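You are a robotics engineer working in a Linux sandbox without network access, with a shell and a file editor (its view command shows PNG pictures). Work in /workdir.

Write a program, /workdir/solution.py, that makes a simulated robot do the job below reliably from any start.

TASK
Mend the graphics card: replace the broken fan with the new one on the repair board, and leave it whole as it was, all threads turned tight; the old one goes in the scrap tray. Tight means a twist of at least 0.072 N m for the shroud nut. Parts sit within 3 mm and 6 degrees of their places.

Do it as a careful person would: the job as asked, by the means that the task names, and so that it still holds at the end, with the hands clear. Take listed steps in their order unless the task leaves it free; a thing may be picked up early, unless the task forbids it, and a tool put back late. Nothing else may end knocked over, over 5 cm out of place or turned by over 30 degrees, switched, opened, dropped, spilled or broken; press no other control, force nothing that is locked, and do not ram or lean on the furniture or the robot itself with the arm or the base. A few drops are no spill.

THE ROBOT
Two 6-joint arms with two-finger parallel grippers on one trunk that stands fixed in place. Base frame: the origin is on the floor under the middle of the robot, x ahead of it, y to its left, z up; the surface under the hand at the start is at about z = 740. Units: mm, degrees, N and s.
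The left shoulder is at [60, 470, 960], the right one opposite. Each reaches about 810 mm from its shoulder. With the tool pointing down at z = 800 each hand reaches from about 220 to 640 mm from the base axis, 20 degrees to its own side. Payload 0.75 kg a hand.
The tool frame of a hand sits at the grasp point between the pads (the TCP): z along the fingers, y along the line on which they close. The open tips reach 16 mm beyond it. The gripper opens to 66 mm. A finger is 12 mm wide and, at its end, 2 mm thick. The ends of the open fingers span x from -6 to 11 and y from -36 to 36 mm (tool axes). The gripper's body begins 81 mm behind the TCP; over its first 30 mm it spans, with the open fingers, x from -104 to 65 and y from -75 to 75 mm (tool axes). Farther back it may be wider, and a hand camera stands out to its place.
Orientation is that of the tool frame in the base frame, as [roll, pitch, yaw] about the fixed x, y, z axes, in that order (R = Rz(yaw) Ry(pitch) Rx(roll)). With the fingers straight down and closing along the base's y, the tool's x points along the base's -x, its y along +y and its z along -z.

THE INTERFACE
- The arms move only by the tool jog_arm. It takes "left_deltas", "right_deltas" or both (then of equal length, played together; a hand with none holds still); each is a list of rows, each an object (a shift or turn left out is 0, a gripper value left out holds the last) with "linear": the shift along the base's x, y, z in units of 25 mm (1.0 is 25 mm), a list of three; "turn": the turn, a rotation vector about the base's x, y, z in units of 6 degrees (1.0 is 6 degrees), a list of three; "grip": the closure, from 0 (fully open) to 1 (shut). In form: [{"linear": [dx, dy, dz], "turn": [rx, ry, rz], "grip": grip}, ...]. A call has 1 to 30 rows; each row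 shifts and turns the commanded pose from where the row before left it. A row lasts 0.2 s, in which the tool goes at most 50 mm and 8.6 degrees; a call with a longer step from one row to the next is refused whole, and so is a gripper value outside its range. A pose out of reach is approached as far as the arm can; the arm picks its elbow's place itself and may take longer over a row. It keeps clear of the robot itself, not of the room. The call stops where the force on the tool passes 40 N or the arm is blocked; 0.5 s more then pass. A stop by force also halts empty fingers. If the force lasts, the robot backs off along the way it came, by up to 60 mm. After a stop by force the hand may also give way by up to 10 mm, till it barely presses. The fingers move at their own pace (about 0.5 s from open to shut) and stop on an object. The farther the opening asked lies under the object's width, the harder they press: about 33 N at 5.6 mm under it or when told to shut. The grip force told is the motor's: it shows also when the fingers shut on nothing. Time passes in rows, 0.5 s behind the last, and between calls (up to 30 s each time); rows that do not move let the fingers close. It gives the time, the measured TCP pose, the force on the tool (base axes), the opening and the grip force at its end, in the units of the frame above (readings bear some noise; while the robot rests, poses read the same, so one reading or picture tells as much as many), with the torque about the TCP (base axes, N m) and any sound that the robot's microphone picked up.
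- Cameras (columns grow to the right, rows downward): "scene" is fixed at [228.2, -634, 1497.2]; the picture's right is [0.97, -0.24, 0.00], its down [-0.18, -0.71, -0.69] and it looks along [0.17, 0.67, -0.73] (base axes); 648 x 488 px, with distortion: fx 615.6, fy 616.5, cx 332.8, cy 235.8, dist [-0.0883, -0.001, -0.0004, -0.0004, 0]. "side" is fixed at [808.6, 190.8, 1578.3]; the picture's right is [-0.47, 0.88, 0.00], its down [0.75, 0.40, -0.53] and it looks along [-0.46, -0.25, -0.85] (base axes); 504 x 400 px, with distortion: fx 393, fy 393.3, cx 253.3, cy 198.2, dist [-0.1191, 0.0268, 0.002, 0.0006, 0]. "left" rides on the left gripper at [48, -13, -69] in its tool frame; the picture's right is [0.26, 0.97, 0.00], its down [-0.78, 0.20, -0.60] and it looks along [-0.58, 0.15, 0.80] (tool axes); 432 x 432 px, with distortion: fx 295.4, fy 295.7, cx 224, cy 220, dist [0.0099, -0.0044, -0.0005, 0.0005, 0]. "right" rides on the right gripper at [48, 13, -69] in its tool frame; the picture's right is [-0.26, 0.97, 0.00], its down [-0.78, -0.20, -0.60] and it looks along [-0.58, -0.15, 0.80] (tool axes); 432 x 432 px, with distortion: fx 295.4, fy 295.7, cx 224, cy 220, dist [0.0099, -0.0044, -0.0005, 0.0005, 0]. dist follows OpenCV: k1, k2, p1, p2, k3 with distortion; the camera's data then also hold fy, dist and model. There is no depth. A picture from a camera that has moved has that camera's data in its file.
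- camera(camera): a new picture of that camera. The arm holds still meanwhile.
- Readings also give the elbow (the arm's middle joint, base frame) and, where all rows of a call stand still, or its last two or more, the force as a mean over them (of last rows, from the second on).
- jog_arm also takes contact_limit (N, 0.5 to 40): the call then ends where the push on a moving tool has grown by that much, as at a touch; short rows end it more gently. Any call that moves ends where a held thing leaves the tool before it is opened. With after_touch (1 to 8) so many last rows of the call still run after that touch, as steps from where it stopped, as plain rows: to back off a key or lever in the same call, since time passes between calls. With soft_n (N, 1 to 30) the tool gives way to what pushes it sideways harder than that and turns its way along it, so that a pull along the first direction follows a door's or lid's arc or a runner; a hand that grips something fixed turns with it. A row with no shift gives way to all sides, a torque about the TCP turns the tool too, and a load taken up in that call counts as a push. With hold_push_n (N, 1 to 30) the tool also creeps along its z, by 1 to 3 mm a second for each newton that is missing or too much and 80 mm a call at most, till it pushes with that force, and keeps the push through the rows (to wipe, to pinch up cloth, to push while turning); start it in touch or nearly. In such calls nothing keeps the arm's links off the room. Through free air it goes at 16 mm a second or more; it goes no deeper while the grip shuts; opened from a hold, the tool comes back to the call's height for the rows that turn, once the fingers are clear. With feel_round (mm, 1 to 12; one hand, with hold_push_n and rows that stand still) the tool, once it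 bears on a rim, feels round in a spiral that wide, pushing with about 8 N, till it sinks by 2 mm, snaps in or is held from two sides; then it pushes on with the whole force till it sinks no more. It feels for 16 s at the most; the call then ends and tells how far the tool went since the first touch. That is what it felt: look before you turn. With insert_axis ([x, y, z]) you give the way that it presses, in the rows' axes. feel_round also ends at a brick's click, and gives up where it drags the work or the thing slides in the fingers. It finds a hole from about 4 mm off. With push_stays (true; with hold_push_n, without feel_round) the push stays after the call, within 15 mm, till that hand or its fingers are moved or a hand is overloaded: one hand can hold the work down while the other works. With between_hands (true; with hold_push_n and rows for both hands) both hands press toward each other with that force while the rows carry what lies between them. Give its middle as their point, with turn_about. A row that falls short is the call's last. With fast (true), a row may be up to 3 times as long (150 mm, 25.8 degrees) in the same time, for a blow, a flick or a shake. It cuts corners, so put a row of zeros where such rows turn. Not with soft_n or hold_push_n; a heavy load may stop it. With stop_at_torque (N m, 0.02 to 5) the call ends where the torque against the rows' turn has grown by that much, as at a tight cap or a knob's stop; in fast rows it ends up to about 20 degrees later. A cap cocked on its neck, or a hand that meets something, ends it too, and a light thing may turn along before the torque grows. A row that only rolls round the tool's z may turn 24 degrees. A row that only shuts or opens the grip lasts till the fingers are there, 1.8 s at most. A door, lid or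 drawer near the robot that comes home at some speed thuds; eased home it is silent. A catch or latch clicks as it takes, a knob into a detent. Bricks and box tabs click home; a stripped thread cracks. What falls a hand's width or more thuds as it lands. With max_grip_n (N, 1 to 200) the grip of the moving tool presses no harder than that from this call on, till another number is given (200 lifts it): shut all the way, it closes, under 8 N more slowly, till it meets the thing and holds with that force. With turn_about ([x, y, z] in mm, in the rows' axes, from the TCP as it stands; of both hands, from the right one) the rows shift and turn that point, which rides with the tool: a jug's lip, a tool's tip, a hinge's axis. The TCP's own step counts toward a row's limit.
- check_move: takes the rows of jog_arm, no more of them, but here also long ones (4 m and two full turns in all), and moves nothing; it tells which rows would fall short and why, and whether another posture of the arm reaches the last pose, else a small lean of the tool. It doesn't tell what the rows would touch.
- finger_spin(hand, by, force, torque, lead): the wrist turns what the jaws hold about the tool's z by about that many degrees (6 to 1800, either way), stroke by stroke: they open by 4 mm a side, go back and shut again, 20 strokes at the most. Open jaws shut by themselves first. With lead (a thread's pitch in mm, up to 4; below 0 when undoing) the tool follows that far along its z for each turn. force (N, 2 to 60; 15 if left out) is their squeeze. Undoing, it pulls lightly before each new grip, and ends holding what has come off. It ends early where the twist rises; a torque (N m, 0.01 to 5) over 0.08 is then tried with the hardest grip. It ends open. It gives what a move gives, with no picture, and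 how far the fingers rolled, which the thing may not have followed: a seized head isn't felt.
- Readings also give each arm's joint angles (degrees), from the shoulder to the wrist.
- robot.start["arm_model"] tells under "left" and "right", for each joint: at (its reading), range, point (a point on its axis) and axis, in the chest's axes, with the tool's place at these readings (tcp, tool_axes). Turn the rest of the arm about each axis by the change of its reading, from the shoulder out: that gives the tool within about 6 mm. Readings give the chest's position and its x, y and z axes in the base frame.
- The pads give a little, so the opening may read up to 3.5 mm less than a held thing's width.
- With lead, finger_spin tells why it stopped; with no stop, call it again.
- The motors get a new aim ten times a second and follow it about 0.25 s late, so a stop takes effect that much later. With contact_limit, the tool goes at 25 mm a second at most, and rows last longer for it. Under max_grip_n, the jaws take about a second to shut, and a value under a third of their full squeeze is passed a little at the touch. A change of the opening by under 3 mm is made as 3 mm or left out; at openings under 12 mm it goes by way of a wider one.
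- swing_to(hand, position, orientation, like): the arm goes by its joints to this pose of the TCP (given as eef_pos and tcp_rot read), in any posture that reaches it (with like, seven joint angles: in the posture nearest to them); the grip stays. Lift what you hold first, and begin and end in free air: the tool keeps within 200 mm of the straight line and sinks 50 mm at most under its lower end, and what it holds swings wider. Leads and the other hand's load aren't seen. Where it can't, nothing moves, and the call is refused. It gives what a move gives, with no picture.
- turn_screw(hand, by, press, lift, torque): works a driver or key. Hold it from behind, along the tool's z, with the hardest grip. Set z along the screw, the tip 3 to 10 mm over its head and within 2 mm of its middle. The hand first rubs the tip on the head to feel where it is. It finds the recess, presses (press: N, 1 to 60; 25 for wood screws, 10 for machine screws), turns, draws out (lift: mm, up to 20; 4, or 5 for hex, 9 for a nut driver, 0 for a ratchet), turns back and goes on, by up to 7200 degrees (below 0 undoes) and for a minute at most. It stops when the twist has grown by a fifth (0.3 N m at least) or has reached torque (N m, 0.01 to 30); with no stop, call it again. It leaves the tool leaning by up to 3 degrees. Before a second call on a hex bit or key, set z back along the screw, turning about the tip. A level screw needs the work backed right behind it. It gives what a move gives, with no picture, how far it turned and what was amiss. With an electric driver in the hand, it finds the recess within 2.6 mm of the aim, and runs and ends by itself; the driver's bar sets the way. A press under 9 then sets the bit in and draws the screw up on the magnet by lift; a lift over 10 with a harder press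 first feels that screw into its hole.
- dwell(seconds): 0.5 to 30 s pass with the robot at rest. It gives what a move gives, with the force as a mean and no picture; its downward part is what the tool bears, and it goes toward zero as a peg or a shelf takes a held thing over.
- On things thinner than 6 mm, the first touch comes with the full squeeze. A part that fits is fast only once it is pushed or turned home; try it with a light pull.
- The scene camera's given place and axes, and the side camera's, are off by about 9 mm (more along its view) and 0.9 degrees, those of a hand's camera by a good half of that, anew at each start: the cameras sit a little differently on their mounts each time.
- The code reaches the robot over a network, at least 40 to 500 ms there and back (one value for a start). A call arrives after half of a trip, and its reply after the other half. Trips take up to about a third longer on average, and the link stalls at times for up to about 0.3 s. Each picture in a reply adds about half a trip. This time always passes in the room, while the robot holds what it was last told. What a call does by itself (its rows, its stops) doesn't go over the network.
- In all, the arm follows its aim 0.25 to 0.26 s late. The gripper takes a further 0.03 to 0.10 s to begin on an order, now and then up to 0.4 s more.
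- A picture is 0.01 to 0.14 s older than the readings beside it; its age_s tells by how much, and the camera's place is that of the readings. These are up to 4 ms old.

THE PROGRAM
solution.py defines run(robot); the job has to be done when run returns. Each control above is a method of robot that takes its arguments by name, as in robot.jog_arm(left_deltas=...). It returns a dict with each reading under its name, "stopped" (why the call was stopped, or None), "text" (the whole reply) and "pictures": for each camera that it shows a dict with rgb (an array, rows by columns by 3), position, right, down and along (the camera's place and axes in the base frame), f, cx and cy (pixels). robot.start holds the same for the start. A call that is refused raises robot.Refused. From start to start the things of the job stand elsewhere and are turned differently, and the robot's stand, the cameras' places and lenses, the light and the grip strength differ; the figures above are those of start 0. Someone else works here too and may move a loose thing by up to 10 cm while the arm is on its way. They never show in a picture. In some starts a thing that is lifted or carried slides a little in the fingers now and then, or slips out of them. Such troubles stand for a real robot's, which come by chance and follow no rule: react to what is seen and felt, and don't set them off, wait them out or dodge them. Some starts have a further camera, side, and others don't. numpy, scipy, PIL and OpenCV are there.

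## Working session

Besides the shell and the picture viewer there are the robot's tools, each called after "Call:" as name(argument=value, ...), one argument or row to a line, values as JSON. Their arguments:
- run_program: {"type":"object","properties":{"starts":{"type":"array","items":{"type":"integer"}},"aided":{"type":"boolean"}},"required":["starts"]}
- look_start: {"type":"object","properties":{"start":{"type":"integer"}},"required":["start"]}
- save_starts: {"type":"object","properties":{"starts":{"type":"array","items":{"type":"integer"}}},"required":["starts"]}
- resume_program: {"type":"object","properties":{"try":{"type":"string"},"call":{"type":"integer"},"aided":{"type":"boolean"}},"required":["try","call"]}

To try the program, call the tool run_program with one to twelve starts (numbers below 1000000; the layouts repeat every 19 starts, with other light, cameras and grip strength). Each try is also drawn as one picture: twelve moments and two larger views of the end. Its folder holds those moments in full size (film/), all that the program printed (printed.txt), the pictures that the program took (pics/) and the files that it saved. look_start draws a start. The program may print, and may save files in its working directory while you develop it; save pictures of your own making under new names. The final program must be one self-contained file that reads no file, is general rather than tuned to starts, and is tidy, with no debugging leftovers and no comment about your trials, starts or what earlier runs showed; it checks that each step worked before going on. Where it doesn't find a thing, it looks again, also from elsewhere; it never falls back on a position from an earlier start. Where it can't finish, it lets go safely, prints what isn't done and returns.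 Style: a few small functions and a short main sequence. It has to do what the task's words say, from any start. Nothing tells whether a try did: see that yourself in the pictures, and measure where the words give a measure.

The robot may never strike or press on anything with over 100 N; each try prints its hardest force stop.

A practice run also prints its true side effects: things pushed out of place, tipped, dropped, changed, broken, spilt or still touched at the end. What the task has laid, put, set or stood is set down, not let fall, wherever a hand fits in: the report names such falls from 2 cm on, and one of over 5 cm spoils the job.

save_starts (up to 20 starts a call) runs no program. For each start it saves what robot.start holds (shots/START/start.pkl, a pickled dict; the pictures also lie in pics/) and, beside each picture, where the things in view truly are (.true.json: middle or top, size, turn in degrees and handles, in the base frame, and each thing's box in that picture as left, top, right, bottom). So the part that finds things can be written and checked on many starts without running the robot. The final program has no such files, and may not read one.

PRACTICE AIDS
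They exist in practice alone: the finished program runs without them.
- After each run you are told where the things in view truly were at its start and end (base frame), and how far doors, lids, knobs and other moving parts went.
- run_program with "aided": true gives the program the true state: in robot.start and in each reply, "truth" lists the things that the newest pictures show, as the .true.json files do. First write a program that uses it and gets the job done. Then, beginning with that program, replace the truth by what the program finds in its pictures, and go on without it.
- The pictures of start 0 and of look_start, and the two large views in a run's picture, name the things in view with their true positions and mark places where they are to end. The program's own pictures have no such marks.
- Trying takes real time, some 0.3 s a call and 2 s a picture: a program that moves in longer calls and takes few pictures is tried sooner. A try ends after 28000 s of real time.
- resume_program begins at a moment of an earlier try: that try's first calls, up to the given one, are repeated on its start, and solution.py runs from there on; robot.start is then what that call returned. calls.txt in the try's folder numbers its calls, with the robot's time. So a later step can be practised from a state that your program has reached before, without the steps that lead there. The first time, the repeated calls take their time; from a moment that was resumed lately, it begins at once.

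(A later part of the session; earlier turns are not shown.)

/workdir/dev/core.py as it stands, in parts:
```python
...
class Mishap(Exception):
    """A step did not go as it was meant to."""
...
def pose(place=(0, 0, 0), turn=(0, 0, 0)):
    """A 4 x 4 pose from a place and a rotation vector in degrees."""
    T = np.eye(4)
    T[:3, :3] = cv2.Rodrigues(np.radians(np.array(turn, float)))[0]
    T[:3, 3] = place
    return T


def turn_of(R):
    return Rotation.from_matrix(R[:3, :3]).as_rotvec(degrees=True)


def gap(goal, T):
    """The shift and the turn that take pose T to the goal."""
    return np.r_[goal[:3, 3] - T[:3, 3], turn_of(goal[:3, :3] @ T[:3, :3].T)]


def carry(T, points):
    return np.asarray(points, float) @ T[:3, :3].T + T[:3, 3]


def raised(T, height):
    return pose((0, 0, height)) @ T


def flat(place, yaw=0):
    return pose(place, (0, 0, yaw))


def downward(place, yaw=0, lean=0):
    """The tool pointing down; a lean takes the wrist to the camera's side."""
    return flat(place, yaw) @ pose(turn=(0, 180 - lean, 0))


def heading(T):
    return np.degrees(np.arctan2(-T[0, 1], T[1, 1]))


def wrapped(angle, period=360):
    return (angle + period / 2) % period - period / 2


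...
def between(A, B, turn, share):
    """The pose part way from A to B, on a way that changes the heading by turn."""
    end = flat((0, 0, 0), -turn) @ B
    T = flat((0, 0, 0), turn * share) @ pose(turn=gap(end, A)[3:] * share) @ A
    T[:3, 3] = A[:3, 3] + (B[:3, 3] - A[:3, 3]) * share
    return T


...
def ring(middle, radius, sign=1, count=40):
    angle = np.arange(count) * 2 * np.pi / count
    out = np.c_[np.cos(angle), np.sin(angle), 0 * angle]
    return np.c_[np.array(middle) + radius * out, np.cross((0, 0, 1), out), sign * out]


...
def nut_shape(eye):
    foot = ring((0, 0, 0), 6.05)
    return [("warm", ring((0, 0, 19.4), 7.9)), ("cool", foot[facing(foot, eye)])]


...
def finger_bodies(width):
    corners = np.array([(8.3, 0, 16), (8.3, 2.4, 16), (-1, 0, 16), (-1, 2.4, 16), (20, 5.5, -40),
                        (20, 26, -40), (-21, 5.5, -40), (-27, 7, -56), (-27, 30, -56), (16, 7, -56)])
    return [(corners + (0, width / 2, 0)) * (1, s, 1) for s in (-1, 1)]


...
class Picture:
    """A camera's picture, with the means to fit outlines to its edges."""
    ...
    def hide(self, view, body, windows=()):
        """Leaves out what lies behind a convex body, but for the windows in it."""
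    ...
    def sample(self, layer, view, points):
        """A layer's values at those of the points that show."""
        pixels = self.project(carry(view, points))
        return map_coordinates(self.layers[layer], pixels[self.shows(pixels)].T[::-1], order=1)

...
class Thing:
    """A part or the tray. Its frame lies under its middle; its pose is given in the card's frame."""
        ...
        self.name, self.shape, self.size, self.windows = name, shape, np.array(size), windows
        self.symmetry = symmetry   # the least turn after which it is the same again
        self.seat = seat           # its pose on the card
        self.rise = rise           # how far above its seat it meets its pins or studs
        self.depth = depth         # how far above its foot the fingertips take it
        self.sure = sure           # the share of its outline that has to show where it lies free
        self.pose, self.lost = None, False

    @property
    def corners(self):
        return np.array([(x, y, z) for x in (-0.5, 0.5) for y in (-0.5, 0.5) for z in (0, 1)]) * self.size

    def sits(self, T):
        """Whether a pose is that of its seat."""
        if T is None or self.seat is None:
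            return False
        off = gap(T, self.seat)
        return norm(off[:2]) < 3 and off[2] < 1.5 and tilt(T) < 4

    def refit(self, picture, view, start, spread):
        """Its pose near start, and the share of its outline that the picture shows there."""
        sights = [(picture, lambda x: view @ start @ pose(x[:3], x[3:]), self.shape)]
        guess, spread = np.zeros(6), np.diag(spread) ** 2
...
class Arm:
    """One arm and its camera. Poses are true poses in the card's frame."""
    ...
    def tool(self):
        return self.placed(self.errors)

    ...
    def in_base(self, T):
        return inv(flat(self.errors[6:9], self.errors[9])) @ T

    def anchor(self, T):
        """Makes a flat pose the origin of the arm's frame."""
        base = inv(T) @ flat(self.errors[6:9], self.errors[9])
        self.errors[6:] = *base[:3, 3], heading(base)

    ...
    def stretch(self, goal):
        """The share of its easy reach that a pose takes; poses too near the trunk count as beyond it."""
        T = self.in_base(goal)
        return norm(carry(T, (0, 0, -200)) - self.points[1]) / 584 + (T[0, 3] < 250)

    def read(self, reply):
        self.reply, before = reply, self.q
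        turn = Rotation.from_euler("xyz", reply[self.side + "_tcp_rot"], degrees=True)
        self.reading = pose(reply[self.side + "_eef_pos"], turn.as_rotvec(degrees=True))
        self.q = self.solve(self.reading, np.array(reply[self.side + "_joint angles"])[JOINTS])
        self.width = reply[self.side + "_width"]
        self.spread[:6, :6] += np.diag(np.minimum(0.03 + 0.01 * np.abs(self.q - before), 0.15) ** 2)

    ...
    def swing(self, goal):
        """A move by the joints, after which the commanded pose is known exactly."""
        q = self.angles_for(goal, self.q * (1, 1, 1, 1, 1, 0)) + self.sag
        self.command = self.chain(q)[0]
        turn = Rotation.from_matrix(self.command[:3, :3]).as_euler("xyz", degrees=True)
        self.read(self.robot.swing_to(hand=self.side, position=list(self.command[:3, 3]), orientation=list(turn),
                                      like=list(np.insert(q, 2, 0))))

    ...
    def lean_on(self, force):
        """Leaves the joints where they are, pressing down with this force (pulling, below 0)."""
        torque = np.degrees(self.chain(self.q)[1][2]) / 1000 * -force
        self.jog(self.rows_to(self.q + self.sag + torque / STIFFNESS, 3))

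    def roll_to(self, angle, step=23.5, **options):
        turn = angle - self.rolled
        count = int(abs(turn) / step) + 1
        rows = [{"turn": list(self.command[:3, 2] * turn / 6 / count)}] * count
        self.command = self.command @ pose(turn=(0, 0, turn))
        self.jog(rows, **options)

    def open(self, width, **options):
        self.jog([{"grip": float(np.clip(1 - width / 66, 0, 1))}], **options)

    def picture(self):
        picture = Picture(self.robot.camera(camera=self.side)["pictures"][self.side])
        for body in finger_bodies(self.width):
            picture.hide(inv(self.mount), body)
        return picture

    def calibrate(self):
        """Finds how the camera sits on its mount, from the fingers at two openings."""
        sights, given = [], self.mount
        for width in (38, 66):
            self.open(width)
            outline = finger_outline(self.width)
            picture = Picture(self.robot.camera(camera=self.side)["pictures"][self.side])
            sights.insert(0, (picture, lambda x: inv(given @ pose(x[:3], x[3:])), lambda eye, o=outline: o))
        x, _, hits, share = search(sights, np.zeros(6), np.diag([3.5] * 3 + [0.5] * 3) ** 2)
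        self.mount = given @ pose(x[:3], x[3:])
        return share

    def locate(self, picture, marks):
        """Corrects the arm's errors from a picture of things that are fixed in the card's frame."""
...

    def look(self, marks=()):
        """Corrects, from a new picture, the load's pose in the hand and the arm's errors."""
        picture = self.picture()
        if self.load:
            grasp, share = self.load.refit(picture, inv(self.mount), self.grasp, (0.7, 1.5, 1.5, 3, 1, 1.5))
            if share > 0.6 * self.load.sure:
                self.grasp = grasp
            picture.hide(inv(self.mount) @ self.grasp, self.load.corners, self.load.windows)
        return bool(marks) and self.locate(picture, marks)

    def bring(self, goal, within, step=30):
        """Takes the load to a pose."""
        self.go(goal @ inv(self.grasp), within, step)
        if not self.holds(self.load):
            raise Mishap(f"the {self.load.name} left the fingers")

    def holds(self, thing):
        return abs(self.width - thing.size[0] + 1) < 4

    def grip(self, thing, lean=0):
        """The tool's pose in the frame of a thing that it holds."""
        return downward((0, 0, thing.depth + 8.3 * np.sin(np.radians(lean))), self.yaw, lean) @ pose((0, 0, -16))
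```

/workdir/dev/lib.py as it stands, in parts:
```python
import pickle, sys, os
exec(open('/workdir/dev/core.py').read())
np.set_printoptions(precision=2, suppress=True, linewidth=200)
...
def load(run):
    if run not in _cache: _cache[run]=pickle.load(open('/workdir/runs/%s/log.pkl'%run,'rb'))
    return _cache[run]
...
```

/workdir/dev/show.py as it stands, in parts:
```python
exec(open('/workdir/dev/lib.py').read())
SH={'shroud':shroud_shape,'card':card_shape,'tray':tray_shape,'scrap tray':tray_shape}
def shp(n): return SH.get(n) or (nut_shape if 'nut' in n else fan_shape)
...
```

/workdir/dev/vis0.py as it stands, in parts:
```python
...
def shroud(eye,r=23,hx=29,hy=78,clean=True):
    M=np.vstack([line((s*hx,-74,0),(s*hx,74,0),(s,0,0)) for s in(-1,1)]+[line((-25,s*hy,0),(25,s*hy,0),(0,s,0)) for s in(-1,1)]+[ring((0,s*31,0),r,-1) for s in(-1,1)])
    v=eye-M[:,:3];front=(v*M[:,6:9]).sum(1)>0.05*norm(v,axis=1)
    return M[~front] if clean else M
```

```bash
cd /workdir && python3 - <<'E'
s=open('dev/core.py').read()
s=s.replace('[("warm", ring((0, 0, 19.4), 7.9))','[("steel", ring((0, 0, 19.4), 8))')
a=s.index('    def picture(self):'); b=s.index('    def calibrate(self):')
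s=s[:a]+'''    def unroll(self):
        self.roll_to(wrapped(self.rolled + heading(self.tool) - self.yaw))

    def picture(self):
        """A new picture, from which the load's pose in the hand is corrected; fingers and load are left out of it."""
        picture = Picture(self.robot.camera(camera=self.side)["pictures"][self.side])
        for body in finger_bodies(self.width):
            picture.hide(inv(self.mount), body)
        if self.load:
            grasp, share = self.load.refit(picture, inv(self.mount), self.grasp, (0.7, 1.5, 1.5, 3, 1, 1.5))
            if share > 0.6 * self.load.sure:
                self.grasp = grasp
            picture.hide(inv(self.mount) @ self.grasp, self.load.corners, self.load.windows)
        return picture

'''+s[b:]
a=s.index('    def look(self, marks=()):'); b=s.index('    def bring(self')
s=s[:a]+s[b:]
s=s.replace('''    @property
    def view(self):''','''    @property
    def held(self):
        return self.tool @ self.grasp

    @property
    def view(self):''')
open('dev/core.py','w').write(s)
E
cat > dev/job.py <<'E'


# ---------------------------------------------------------------- the job

BOARD = np.array([(-130, -320), (170, 320)])   # the repair board's corners, about the card in its brackets
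STUDS = np.array([(0, 69, 0), (0, -69, 0)])
LOW, HIGH = 44, 56        # heights at which a load clears what lies on the board, and the studs
ROLL = 165                # degrees that the wrist rolls either way
GRIP, HARDEST = 20, 200   # limits of the squeeze, N
TWIST = 0.12              # N m to which a nut is tightened


class Job:
    """The things on the repair board, and what the two arms do with them, one arm at a time."""

    def __init__(self, robot):
        self.robot = robot
        self.arms = [Arm(robot, "left"), Arm(robot, "right")]
        self.arm = self.arms[0]
        self.card = Thing("card", card_shape, (82, 190, 49), 360)
        self.card.pose = np.eye(4)
        self.tray = Thing("scrap tray", tray_shape, (110, 130, 25), 180)
        self.shroud = Thing("shroud", shroud_shape, (58, 156, 13), 180, flat((0, 0, 28)), 10.5, sure=0.9,
                            windows=[ring((0, y, 12), 22)[:, :3] for y in (-31, 31)])
        self.good, self.old, self.new = self.fans = [Thing(kind + " fan", fan_shape, (50, 50, 12), 90, rise=5.5)
                                                     for kind in ("good", "broken", "new")]
        self.nuts = [Thing(side + " nut", nut_shape, (16, 16, 20), 1, raised(flat(stud), 45.5), 4, depth=6, sure=0.58)
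                     for side, stud in zip(("left", "right"), STUDS)]

    def others(self, thing):
        things = [self.card, self.tray, self.shroud] + self.fans + self.nuts
        return [other for other in things if other is not thing and other.pose is not None]

    @property
    def marks(self):
        """The things that show where the card is."""
        seated = [thing for thing in [self.shroud] + self.fans if thing.seated and thing is not self.arm.load]
        return [self.shroud] if self.shroud in seated else [self.card] + seated

    # -------- getting about

    def use(self, arm):
        if arm is not self.arm:
            self.arm.go(self.arm.rest, 10, 40)
            self.arm = arm

    def rise(self):
        self.arm.go(raised(self.arm.tool, max(95 - self.arm.tool[2, 3], 0)), 5, 10)
        self.arm.unroll()

    def choose(self, thing, poses, most):
        """The arm and the least lean with which the thing can be held at all these poses."""
        for lean in range(0, most + 1, 4):
            stretches = [max(arm.stretch(T @ arm.grip(thing, lean)) for T in poses) for arm in self.arms]
            if min(stretches) <= 1:
                return self.arms[int(np.argmin(stretches))], lean
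        return None, 0

    def free_spot(self, arms):
        """The nearest place on the board that has room for the load and that these arms reach."""
        thing = self.arm.load
        places = np.mgrid[BOARD[0, 0]:BOARD[1, 0]:5, BOARD[0, 1]:BOARD[1, 1]:5].reshape(2, -1).T
        half = thing.size[:2] / 2
        free = ((places - half > BOARD[0] + 5) & (places + half < BOARD[1] - 5)).all(1)
        for other in self.others(thing):
            corners = carry(other.pose, other.corners)[:, :2]
            free &= ((places + half + 22 < corners.min(0)) | (places - half - 22 > corners.max(0))).any(1)
        for place in places[free][np.argsort(norm(places[free] - self.arm.held[:2, 3], axis=1))]:
            spot = flat((*place, 0))
            if all(arm.stretch(spot @ (inv(arm.grasp) if arm.load else arm.grip(thing))) < 0.99 for arm in arms):
                return spot
        raise Mishap(f"no room for the {thing.name}")

    # -------- looking

    def look(self):
        return self.arm.locate(self.arm.picture(), self.marks)

    def look_at(self, place, height):
        """A picture of a place from above, or from as near to there as the arm gets."""
        arm = self.arm
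        above = downward((place[0], place[1] + arm.sign * (0.3 * height - 25), height), arm.yaw)
        way = [between(above, arm.rest, 0, share) for share in np.linspace(0, 1, 40)]
        arm.go(next((T for T in way if arm.stretch(T) <= 1), arm.rest), 5, 40)
        return arm.picture()

    def sightings(self, thing, picture, levels):
        """The poses at which the picture shows something with the thing's outline."""
        view = self.arm.view
        for other in self.others(thing):
            if other in self.fans + self.nuts and not other.lost:
                picture.hide(view @ other.pose, other.corners)
        for level in levels:
            for guess in thing.spot(picture, view, level):
                T, share = thing.refit(picture, view, guess, (3, 3, 3, 2, 2, 3))
                if share > 0.8 * thing.sure:
                    yield T

    def find(self, thing, near, levels=(0,), only=None):
        """Looks for a thing around a place and then all over the board, and makes sure from close by."""
        places = [(near[0], near[1] + y) for y in (0, 90, -90)]
        places += sorted([(20, y) for y in range(-260, 261, 130)], key=lambda place: abs(place[1] - near[1]))
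        for place in places:
            aside = self.arm.in_base(flat((*place, 0)))[1, 3] + 50 * self.arm.sign
            self.use(only or self.arms[int(aside < 0)])
            self.arm.open(66)
            for guess in self.sightings(thing, self.look_at(place, 200), levels):
                picture = self.look_at(guess[:2, 3], guess[2, 3] + 100 + thing.size.max() / 3)
                T, share = thing.refit(picture, self.arm.view, guess, (4, 4, 3, 2, 2, 3))
                if share > 0.9 * thing.sure:
                    thing.pose, thing.lost = T, False
                    return
        raise Mishap(f"the {thing.name} is nowhere to be seen")

    def confirm(self, thing, spread=(3, 3, 1.5, 0.7, 0.7, 3)):
        """Makes sure from a new picture that the thing is still there, and corrects its pose."""
        picture = self.arm.picture()
        self.arm.locate(picture, self.marks)
        T, share = thing.refit(picture, self.arm.view, thing.pose, spread)
        thing.lost = share < 0.65 * thing.sure
        if thing.lost:
            raise Mishap(f"the {thing.name} is not where it was")
        thing.pose = T

    def regain(self, thing):
        if thing.lost:
            self.find(thing, thing.pose[:2, 3], (0, 26))

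    def find_card(self, arm):
        """Ties an arm's frame to the card, by the shroud."""
        self.find(self.shroud, (0, 0), [28], arm)
        arm.anchor(flat((*self.shroud.pose[:2, 3], 0), heading(self.shroud.pose)))
        self.shroud.pose = self.shroud.seat
        if not (self.look() and arm.locate(self.look_at((0, arm.sign * 30), 110), self.marks)):
            raise Mishap("the card does not show clearly")

    def find_broken_fan(self):
        """The broken fan is the one whose hub bears the yellow label."""
        picture = self.look_at((0, self.arm.sign * 30), 110)
        seats = [flat((0, y, 26)) for y in (-31, 31)]
        hubs = [picture.sample("warm", self.arm.view @ seat, ring((0, 0, 11.65), 4.5)[:, :3]).mean() for seat in seats]
        if not abs(hubs[0] - hubs[1]) > 25:
            raise Mishap("neither fan shows as the broken one")
        self.good.seat = self.good.pose = seats[int(np.argmin(hubs))]
        self.new.seat = self.old.seat = self.old.pose = seats[int(np.argmax(hubs))]

    # -------- handling

    def pick(self, thing, goals=()):
        """Takes a thing up, with an arm that can also bring it to the goals."""
        arm, lean = self.choose(thing, [thing.pose, *goals], 32)
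        if not arm:
            raise Mishap(f"the {thing.name} is out of reach")
        self.use(arm)
        arm.open(thing.size[0] + 12)
        for height, within, step in ((80, 3, 40), (25, 1.5, 10), (0, 1, 5)):
            arm.go(raised(thing.pose @ arm.grip(thing, lean), height), within, step)
            self.confirm(thing)
        arm.open(0, max_grip_n=GRIP)
        if not arm.holds(thing):
            raise Mishap(f"the fingers missed the {thing.name}")
        arm.load, arm.grasp = thing, inv(arm.tool) @ thing.pose
        arm.picture()
        arm.bring(raised(arm.held, 8), 3, 3)

    def ferry(self, goal):
        """Carries the load to above its goal, no higher than it has to be."""
        arm, start = self.arm, self.arm.held
        way = [between(start, goal, wrapped(heading(goal) - heading(start)), share) for share in np.linspace(0, 1, 30)]
        over = [(np.abs(carry(inv(T), STUDS)[:, :2]) < arm.load.size[:2] / 2 + 12).all(1).any() for T in way]
        for i, T in enumerate(way):
            T[2, 3] = HIGH if over[i] else LOW
            if i in (0, len(way) - 1):
                arm.bring(T, 3, 25 if i else 6)
                self.look()
            elif over[i - 1] != over[i + 1]:
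                arm.bring(T, 4, 25)

    def set_down(self, goal):
        arm = self.arm
        arm.bring(raised(goal, 5), 2, 8)
        arm.steer(raised(goal, -3) @ inv(arm.grasp), 2, free=False)
        self.release()

    def seat(self):
        """Lowers the load onto its pins or studs, and tries anew where it comes to stand on them."""
        arm, thing = self.arm, self.arm.load
        for x, y in [(0, 0), (0, 0), (0, 0), (0.8, 0), (-0.8, 0), (0, 0.8), (0, -0.8)]:
            goal = flat((x, y, 0)) @ thing.seat
            arm.bring(raised(goal, thing.rise + 4), 1.2, 5)
            self.look()
            arm.bring(raised(goal, thing.rise + 2), 0.5, 2)
            arm.steer(raised(goal, -3) @ inv(arm.grasp), 1.5, free=False)
            self.look()
            if thing.sits(arm.held):
                return self.release()
        raise Mishap(f"the {thing.name} does not go home")

    def release(self):
        """Lets the load go, sees where it lies, and rises."""
        arm, thing = self.arm, self.arm.load
        thing.pose, arm.load = arm.held, None
        arm.lean_on(0)
        arm.open(thing.size[0] + 12)
        arm.go(raised(arm.tool, 30), 3, 6)
        self.confirm(thing, (0.5, 0.5, 1.5, 2, 2, 2))
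        self.rise()

    def park(self, arms=()):
        """Puts the load on the board, where these arms reach it too."""
        spot = self.free_spot([self.arm, *arms])
        self.ferry(spot)
        self.set_down(spot)

    def fetch(self, thing, goal):
        """Takes a thing to above its goal; where no arm reaches both, one lays it out for the other."""
        self.regain(thing)
        if not self.choose(thing, [thing.pose, goal], 16)[0]:
            self.pick(thing)
            self.park(self.arms)
        self.pick(thing, [goal])
        self.ferry(goal)

    def recover(self):
        """Ends with an empty hand, clear of the work."""
        arm, thing = self.arm, self.arm.load
        if thing and arm.holds(thing):
            self.park()
        elif thing:
            thing.pose, thing.lost, arm.load = arm.held, True, None
        arm.open(arm.width + 14)
        self.rise()

    # -------- turning nuts

    def reach_nut(self, nut):
        self.use(min(self.arms, key=lambda arm: arm.stretch(nut.seat @ arm.grip(nut))))
        self.arm.open(28)
        for height, within, step in ((110, 2, 40), (85, 1, 10)):
            self.arm.go(downward((*nut.seat[:2, 3], height), self.arm.yaw), within, step)
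            if not self.look():
                raise Mishap("the card is not where it was")

    def take_nut(self, nut, roll, height, squeeze, press):
        """A new grip on a nut on its stud, with the wrist rolled to an angle."""
        arm = self.arm
        arm.open(28)
        arm.lean_on(0)
        arm.roll_to(roll)
        arm.go(downward((*nut.seat[:2, 3], np.clip(height, 63, 67)), heading(arm.tool)), 0.9, 4)
        arm.open(0, max_grip_n=squeeze)
        if not arm.holds(nut):
            raise Mishap(f"the fingers missed the {nut.name}")
        arm.lean_on(press)

    def leave_nut(self):
        self.arm.open(28)
        self.rise()

    def unscrew(self, nut):
        """Turns a nut off its thread and lifts it."""
        self.reach_nut(nut)
        for stroke in range(8):
            self.take_nut(nut, ROLL, 63 + 0.65 * stroke, GRIP if stroke else HARDEST, -1.5)
            self.arm.roll_to(-ROLL)
        self.leave_nut()
        self.pick(nut)
        T, _ = self.shroud.refit(self.arm.picture(), self.arm.view, self.shroud.pose, (1, 1, 3, 2, 2, 1))
        if (T - self.shroud.pose)[2] @ (*nut.seat[:2, 3], 0, 1) > 4:
            self.set_down(raised(nut.pose, 1))
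            raise Mishap(f"the {nut.name} is still on its thread")

    # -------- steps

    def prepare(self):
        for arm in self.arms[::-1]:
            arm.swing(arm.rest)
            if arm.calibrate() < 0.6:
                raise Mishap(f"the {arm.side} camera does not show its fingers")

    def survey(self):
        for arm in self.arms:
            self.find_card(arm)
        self.find_broken_fan()
        self.find(self.tray, (20, -230))
        self.find(self.new, (20, 230))
        for nut in self.nuts:
            nut.pose = nut.seat

    def take_off(self, thing):
        self.regain(thing)
        if thing in self.nuts and thing.seated:
            self.unscrew(thing)
        elif (np.abs(thing.pose[:2, 3]) < (self.card.size + thing.size)[:2] / 2).all():
            self.pick(thing)
        if self.arm.load:
            self.park()

    def scrap(self, fan):
        self.regain(self.tray)
        self.fetch(fan, flat((*self.tray.pose[:2, 3], 4)))
        self.confirm(self.tray, (5, 5, 1.5, 0.5, 0.5, 4))
        self.set_down(flat((*self.tray.pose[:2, 3], 4)))

    def install(self, thing):
        self.fetch(thing, thing.seat)
        self.seat()
        if not thing.seated:
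            raise Mishap(f"the {thing.name} is not seated")

    def tighten(self, nut):
        """Runs a nut down until the twist rises, then turns it slowly with the hardest grip until it is tight."""
        self.reach_nut(nut)
        arm = self.arm
        for stroke in range(14):
            self.take_nut(nut, -ROLL, 67 - 0.65 * stroke, GRIP, 2)
            arm.roll_to(ROLL, stop_at_torque=0.08)
            if arm.reply["stopped"]:
                self.take_nut(nut, 0, 67 - 0.65 * stroke, HARDEST, 1)
                arm.roll_to(45, 3, stop_at_torque=TWIST)
                if arm.reply["stopped"]:
                    self.leave_nut()
                    self.confirm(nut, (0.3, 0.3, 4, 0.5, 0.5, 1))
                    return
        raise Mishap(f"the {nut.name} does not get tight")

    def withdraw(self):
        self.arm.go(self.arm.rest, 10, 40)

    def persist(self, step, *things):
        """Does a step, anew after each mishap."""
        for attempt in range(5):
            try:
                if attempt:
                    self.recover()
                step(*things)
                return True
            except (Mishap, self.robot.Refused) as mishap:
                print(mishap)
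        return False


def run(robot):
    job = Job(robot)
    left, right = job.nuts
    steps = [(job.prepare,), (job.survey,), (job.take_off, left), (job.take_off, right), (job.take_off, job.shroud),
             (job.scrap, job.old), (job.install, job.new), (job.install, job.shroud),
             (job.install, left), (job.tighten, left), (job.install, right), (job.tighten, right)]
    while steps and job.persist(*steps[0]):
        steps.pop(0)
    for step, *things in steps:
        print("not done:", step.__name__.replace("_", " "), *(thing.name for thing in things))
    if steps:
        job.persist(job.recover)
    job.persist(job.withdraw)
E
python3 - <<'E'
s=open('/workdir/dev/core.py').read()
s=s.replace('''    def sits(self, T):
        """Whether a pose is that of its seat."""
        if T is None or self.seat is None:
            return False
''','''    @property
    def seated(self):
        return self.pose is not None and self.seat is not None and not self.lost and self.sits(self.pose)

    def sits(self, T):
        """Whether a pose is that of its seat."""
''')
open('/workdir/dev/core.py','w').write(s)
E
cat > dev/dbg.py <<'E'


# ======================= DEV ONLY
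import pickle, time, traceback, copy
np.set_printoptions(precision=2, suppress=True, linewidth=200)
LOG = []; STATE = []; GOS = []; SNAP = {}; ARMS = {}; JOB = []
VERBOSE = globals().get('VERBOSE', False); RESUME = globals().get('RESUME', None); STOP = globals().get('STOP', 99)
_lines = open('log.txt', 'w')
def note(*a):
    print(*a, file=_lines); _lines.flush()
_print = print
def say(*a):
    _print(*a); note(*a)
class Proxy:
    def __init__(s, robot):
        s._r = robot; s.start = robot.start; s.Refused = robot.Refused; s.n = 0; s.last = robot.start; s.truth = {}; s.t = 0; LOG.append(('start', {}, robot.start))
    def __getattr__(s, name):
        def f(**k):
            r = getattr(s._r, name)(**k); s.n += 1; LOG.append((name, k, r)); s.last = r; s.t = r.get('time') or s.t
            extra = [l[:160] for l in r['text'].split('\n') if not l.startswith(('time', 'left_', 'right_', 'chest', 'taken', 'left joints allow', 'right joints allow', 'stops so far'))]
            if extra and name != 'check_move': note('  #', s.n, name, {a: b for a, b in k.items() if 'deltas' not in a and a not in ('position', 'orientation', 'like')}, extra)
            return r
        return f
_init = Arm.__init__
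def init(s, *a, **k):
    _init(s, *a, **k); ARMS[s.side] = s
Arm.__init__ = init
THINGS = {}
_tinit = Thing.__init__
def tinit(s, *a, **k):
    _tinit(s, *a, **k); THINGS[s.name] = s
Thing.__init__ = tinit
def checkpoint(name):
    r = ARMS['left'].robot
    arms = {k: copy.deepcopy({a: (b.name if a == 'load' and b else b) for a, b in A.__dict__.items() if a != 'robot'}) for k, A in ARMS.items()}
    SNAP[name] = (r.n, r.start, arms, JOB[0].arm.side, {k: copy.deepcopy((t.pose, t.seat, t.lost)) for k, t in THINGS.items()})
    pickle.dump(SNAP, open('snap.pkl', 'wb'))
def restore(run, name):
    n, start, arms, side, things = pickle.load(open('/workdir/runs/%s/snap.pkl' % run, 'rb'))[name]
    robot = ARMS['left'].robot
    robot.n = n; robot.start = start; LOG[0] = ('start', {}, start); LOG.extend([('old', {}, {})] * n)
    for k, d in arms.items():
        A = ARMS[k]; A.__dict__.update(d)
        if A.load: A.load = THINGS[A.load]
    for k, v in things.items(): THINGS[k].pose, THINGS[k].seat, THINGS[k].lost = v
    JOB[0].arm = ARMS[side]
def tr(name):
    name = {'new fan': 'fan', 'good fan': 'fan', 'shroud': 'fan shroud'}.get(name, 'shroud nut' if 'nut' in name else name)
    return [(*[int(v) for v in t['centre']], int(t['yaw']), t['tilt']) for t in ARMS['left'].robot.last.get('truth', []) if t['name'] == name and 'centre' in t]
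def six(T): return np.r_[T[:3, 3], turn_of(T)]
def st(A, tag, name=None):
    name = name or (A.load.name if A.load else '')
    note(tag, A.side, '#', A.robot.n, 'load' if A.load else 'tool', six(A.held) if A.load else A.tool[:3, 3], 'roll %.1f' % A.rolled, 'w', A.width, 'F', A.reply[A.side + '_ft_force'], A.reply[A.side + '_wrist_torque'][2], tr(name))
_go = Arm.go
def go(s, goal, *a, **k):
    n = s.robot.n; r = _go(s, goal, *a, **k)
    if VERBOSE or s.robot.n - n > 7: note('  go', s.side, goal[:3, 3], a, 'calls', s.robot.n - n, 'miss', gap(goal, s.tool), '#', s.robot.n)
    GOS.append((s.robot.n - n, a, k, gap(goal, s.tool))); return r
Arm.go = go
_steer = Arm.steer
def steer(s, goal, step=30, free=True):
    _steer(s, goal, step, free)
    if not free: st(s, 'pressed')
Arm.steer = steer
_roll = Arm.roll_to
def roll(s, *a, **k):
    _roll(s, *a, **k)
    if s.width < 20: st(s, 'rolled', 'nut')
Arm.roll_to = roll
_pic = Arm.picture
def pic(s, *a, **k):
    STATE.append(dict(n=s.robot.n + 1, side=s.side, q=s.q.copy(), errors=s.errors.copy(), spread=s.spread.copy(), mount=s.mount.copy(), tool=s.tool, width=s.width, load=s.load and s.load.name, grasp=s.grasp, fits=[], things={k: t.pose for k, t in THINGS.items()}))
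    p = _pic(s, *a, **k); p.n = s.robot.n
    cv2.imwrite('n%04d.jpg' % p.n, p.rgb[:, :, ::-1]); return p
Arm.picture = pic
_fit = fit
LASTFIT = []
def fit(*a, **k):
    r = _fit(*a, **k); LASTFIT.append(r[2:]); return r
_loc = Arm.locate
def loc(s, p, marks, *a, **k):
    T = s.tool; LASTFIT.clear(); r = _loc(s, p, marks, *a, **k)
    note('  locate', s.side, '#', s.robot.n, r, '%d %.2f' % max(LASTFIT), len(LASTFIT), 'jump', gap(s.tool, T)); STATE[-1]['located'] = s.tool; STATE[-1]['marks'] = [m.name for m in marks]; return r
Arm.locate = loc
_refit = Thing.refit
def refit(s, p, view, start, spread, *a, **k):
    T, share = _refit(s, p, view, start, spread, *a, **k); held = any(A.load is s for A in ARMS.values())
    note('  held ' if held else '  refit', s.name, '#', getattr(p, 'n', ARMS['left'].robot.n), '%.2f' % share, 'by', six(inv(start) @ T), *(() if held else ('at', T[:3, 3])), tr(s.name))
    if STATE: STATE[-1]['fits'].append((s.name, view @ T, share))
    return T, share
Thing.refit = refit
_persist = Job.persist
COUNT = [0]
def persist(s, step, *things):
    JOB[:] = [s]; i = COUNT[0]; COUNT[0] += 1
    if RESUME and i < RESUME[1]: return True
    if RESUME and i == RESUME[1]: restore(*RESUME)
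    if i >= STOP: return True
    checkpoint(i); say('STEP', i, step.__name__, *[t.name for t in things], '#', s.robot.n, 't', s.robot.t, 'cpu %.0f' % time.process_time())
    return _persist(s, step, *things)
Job.persist = persist
def print(*a, **k):
    if k: return _print(*a, **k)
    say(*a, '#', ARMS['left'].robot.n)
_run = run
def run(robot):
    t = time.time(); c = time.process_time()
    try: _run(Proxy(robot))
    except Exception: say(traceback.format_exc())
    say('real %.0f cpu %.1f' % (time.time() - t, time.process_time() - c))
    pickle.dump((LOG, STATE), open('log.pkl', 'wb')); pickle.dump(GOS, open('gos.pkl', 'wb'))
E
cat > dev/mk.sh <<'E'
#!/bin/bash
# usage: mk.sh ["RESUME=('020_start9',3)" ...]
cd /workdir; (cat dev/core.py dev/job.py; for a in "$@"; do echo "$a"; done; cat dev/dbg.py) > solution.py; python3 -m py_compile solution.py && python3 -m pyflakes solution.py 2>/dev/null | head
E
chmod +x dev/mk.sh; dev/mk.sh; df -h /workdir | tail -1; du -sh runs
```

```text
/dev/vda        252G  1.9G   80G   3% /
345M	runs
```

Call:
run_program(
  starts=[4],
  aided=true,
)

```text
start 4: the program ran to its end; ended at 576 s after 353 calls; force stops 0; side effects: none; picture: runs/020_start4/film.png
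truly, at the start (base frame, mm): fan shroud middle [393.0, 72.0, 783.0], turned -90.0 degrees; fan middle [391.0, 295.0, 754.0], turned 53.0 degrees; fan middle [393.0, 41.0, 780.0], turned -90.0 degrees; shroud nut middle [393.0, 141.0, 799.0], turned -90.0 degrees; shroud nut middle [393.0, 3.0, 799.0], turned -90.0 degrees; broken fan middle [393.0, 103.0, 780.0], turned -90.0 degrees; scrap tray top [453.0, -163.0, 752.0], turned -90.0 degrees; graphics card middle [389.0, 73.0, 777.0], turned -90.0 degrees; repair board middle [413.0, 72.0, 752.0], turned -90.0 degrees; scrap tray middle [453.0, -163.0, 760.0], turned -90.0 degrees
truly, at the end (base frame, mm): fan shroud middle [393.0, 72.0, 783.0], turned -90.0 degrees; fan middle [391.0, 295.0, 754.0], turned 53.0 degrees; fan middle [393.0, 41.0, 780.0], turned -90.0 degrees; shroud nut middle [392.0, 203.0, 758.0], turned 17.0 degrees; shroud nut middle [397.0, -22.0, 756.0], turned 99.0 degrees; broken fan middle [393.0, 103.0, 780.0], turned -90.0 degrees; scrap tray top [453.0, -163.0, 752.0], turned -90.0 degrees; scrap tray middle [453.0, -163.0, 760.0], turned -90.0 degrees; graphics card middle [389.0, 73.0, 777.0], turned -90.0 degrees; repair board middle [413.0, 72.0, 752.0], turned -90.0 degrees; graphics card leaflet middle [729.0, -24.0, 873.0], turned -79.0 degrees; yellow plug middle [562.0, -627.0, 745.0], turned -90.0 degrees
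STEP 0 prepare # 0 t 0 cpu 0
STEP 1 survey # 10 t 11.8 cpu 1
STEP 2 take_off left nut # 40 t 53.9 cpu 13
STEP 3 take_off right nut # 135 t 208.2 cpu 14
the right nut is not where it was # 211
the right nut is nowhere to be seen # 245
the right nut is nowhere to be seen # 279
the right nut is nowhere to be seen # 314
the right nut is nowhere to be seen # 349
not done: take off right nut # 349
not done: take off shroud # 349
not done: scrap broken fan # 349
not done: install new fan # 349
not done: install shroud # 349
not done: install left nut # 349
not done: tighten left nut # 349
not done: install right nut # 349
not done: tighten right nut # 349
STEP 4 recover # 349 t 567.7 cpu 83
STEP 5 withdraw # 352 t 572.8 cpu 83
real 553 cpu 83.0
```

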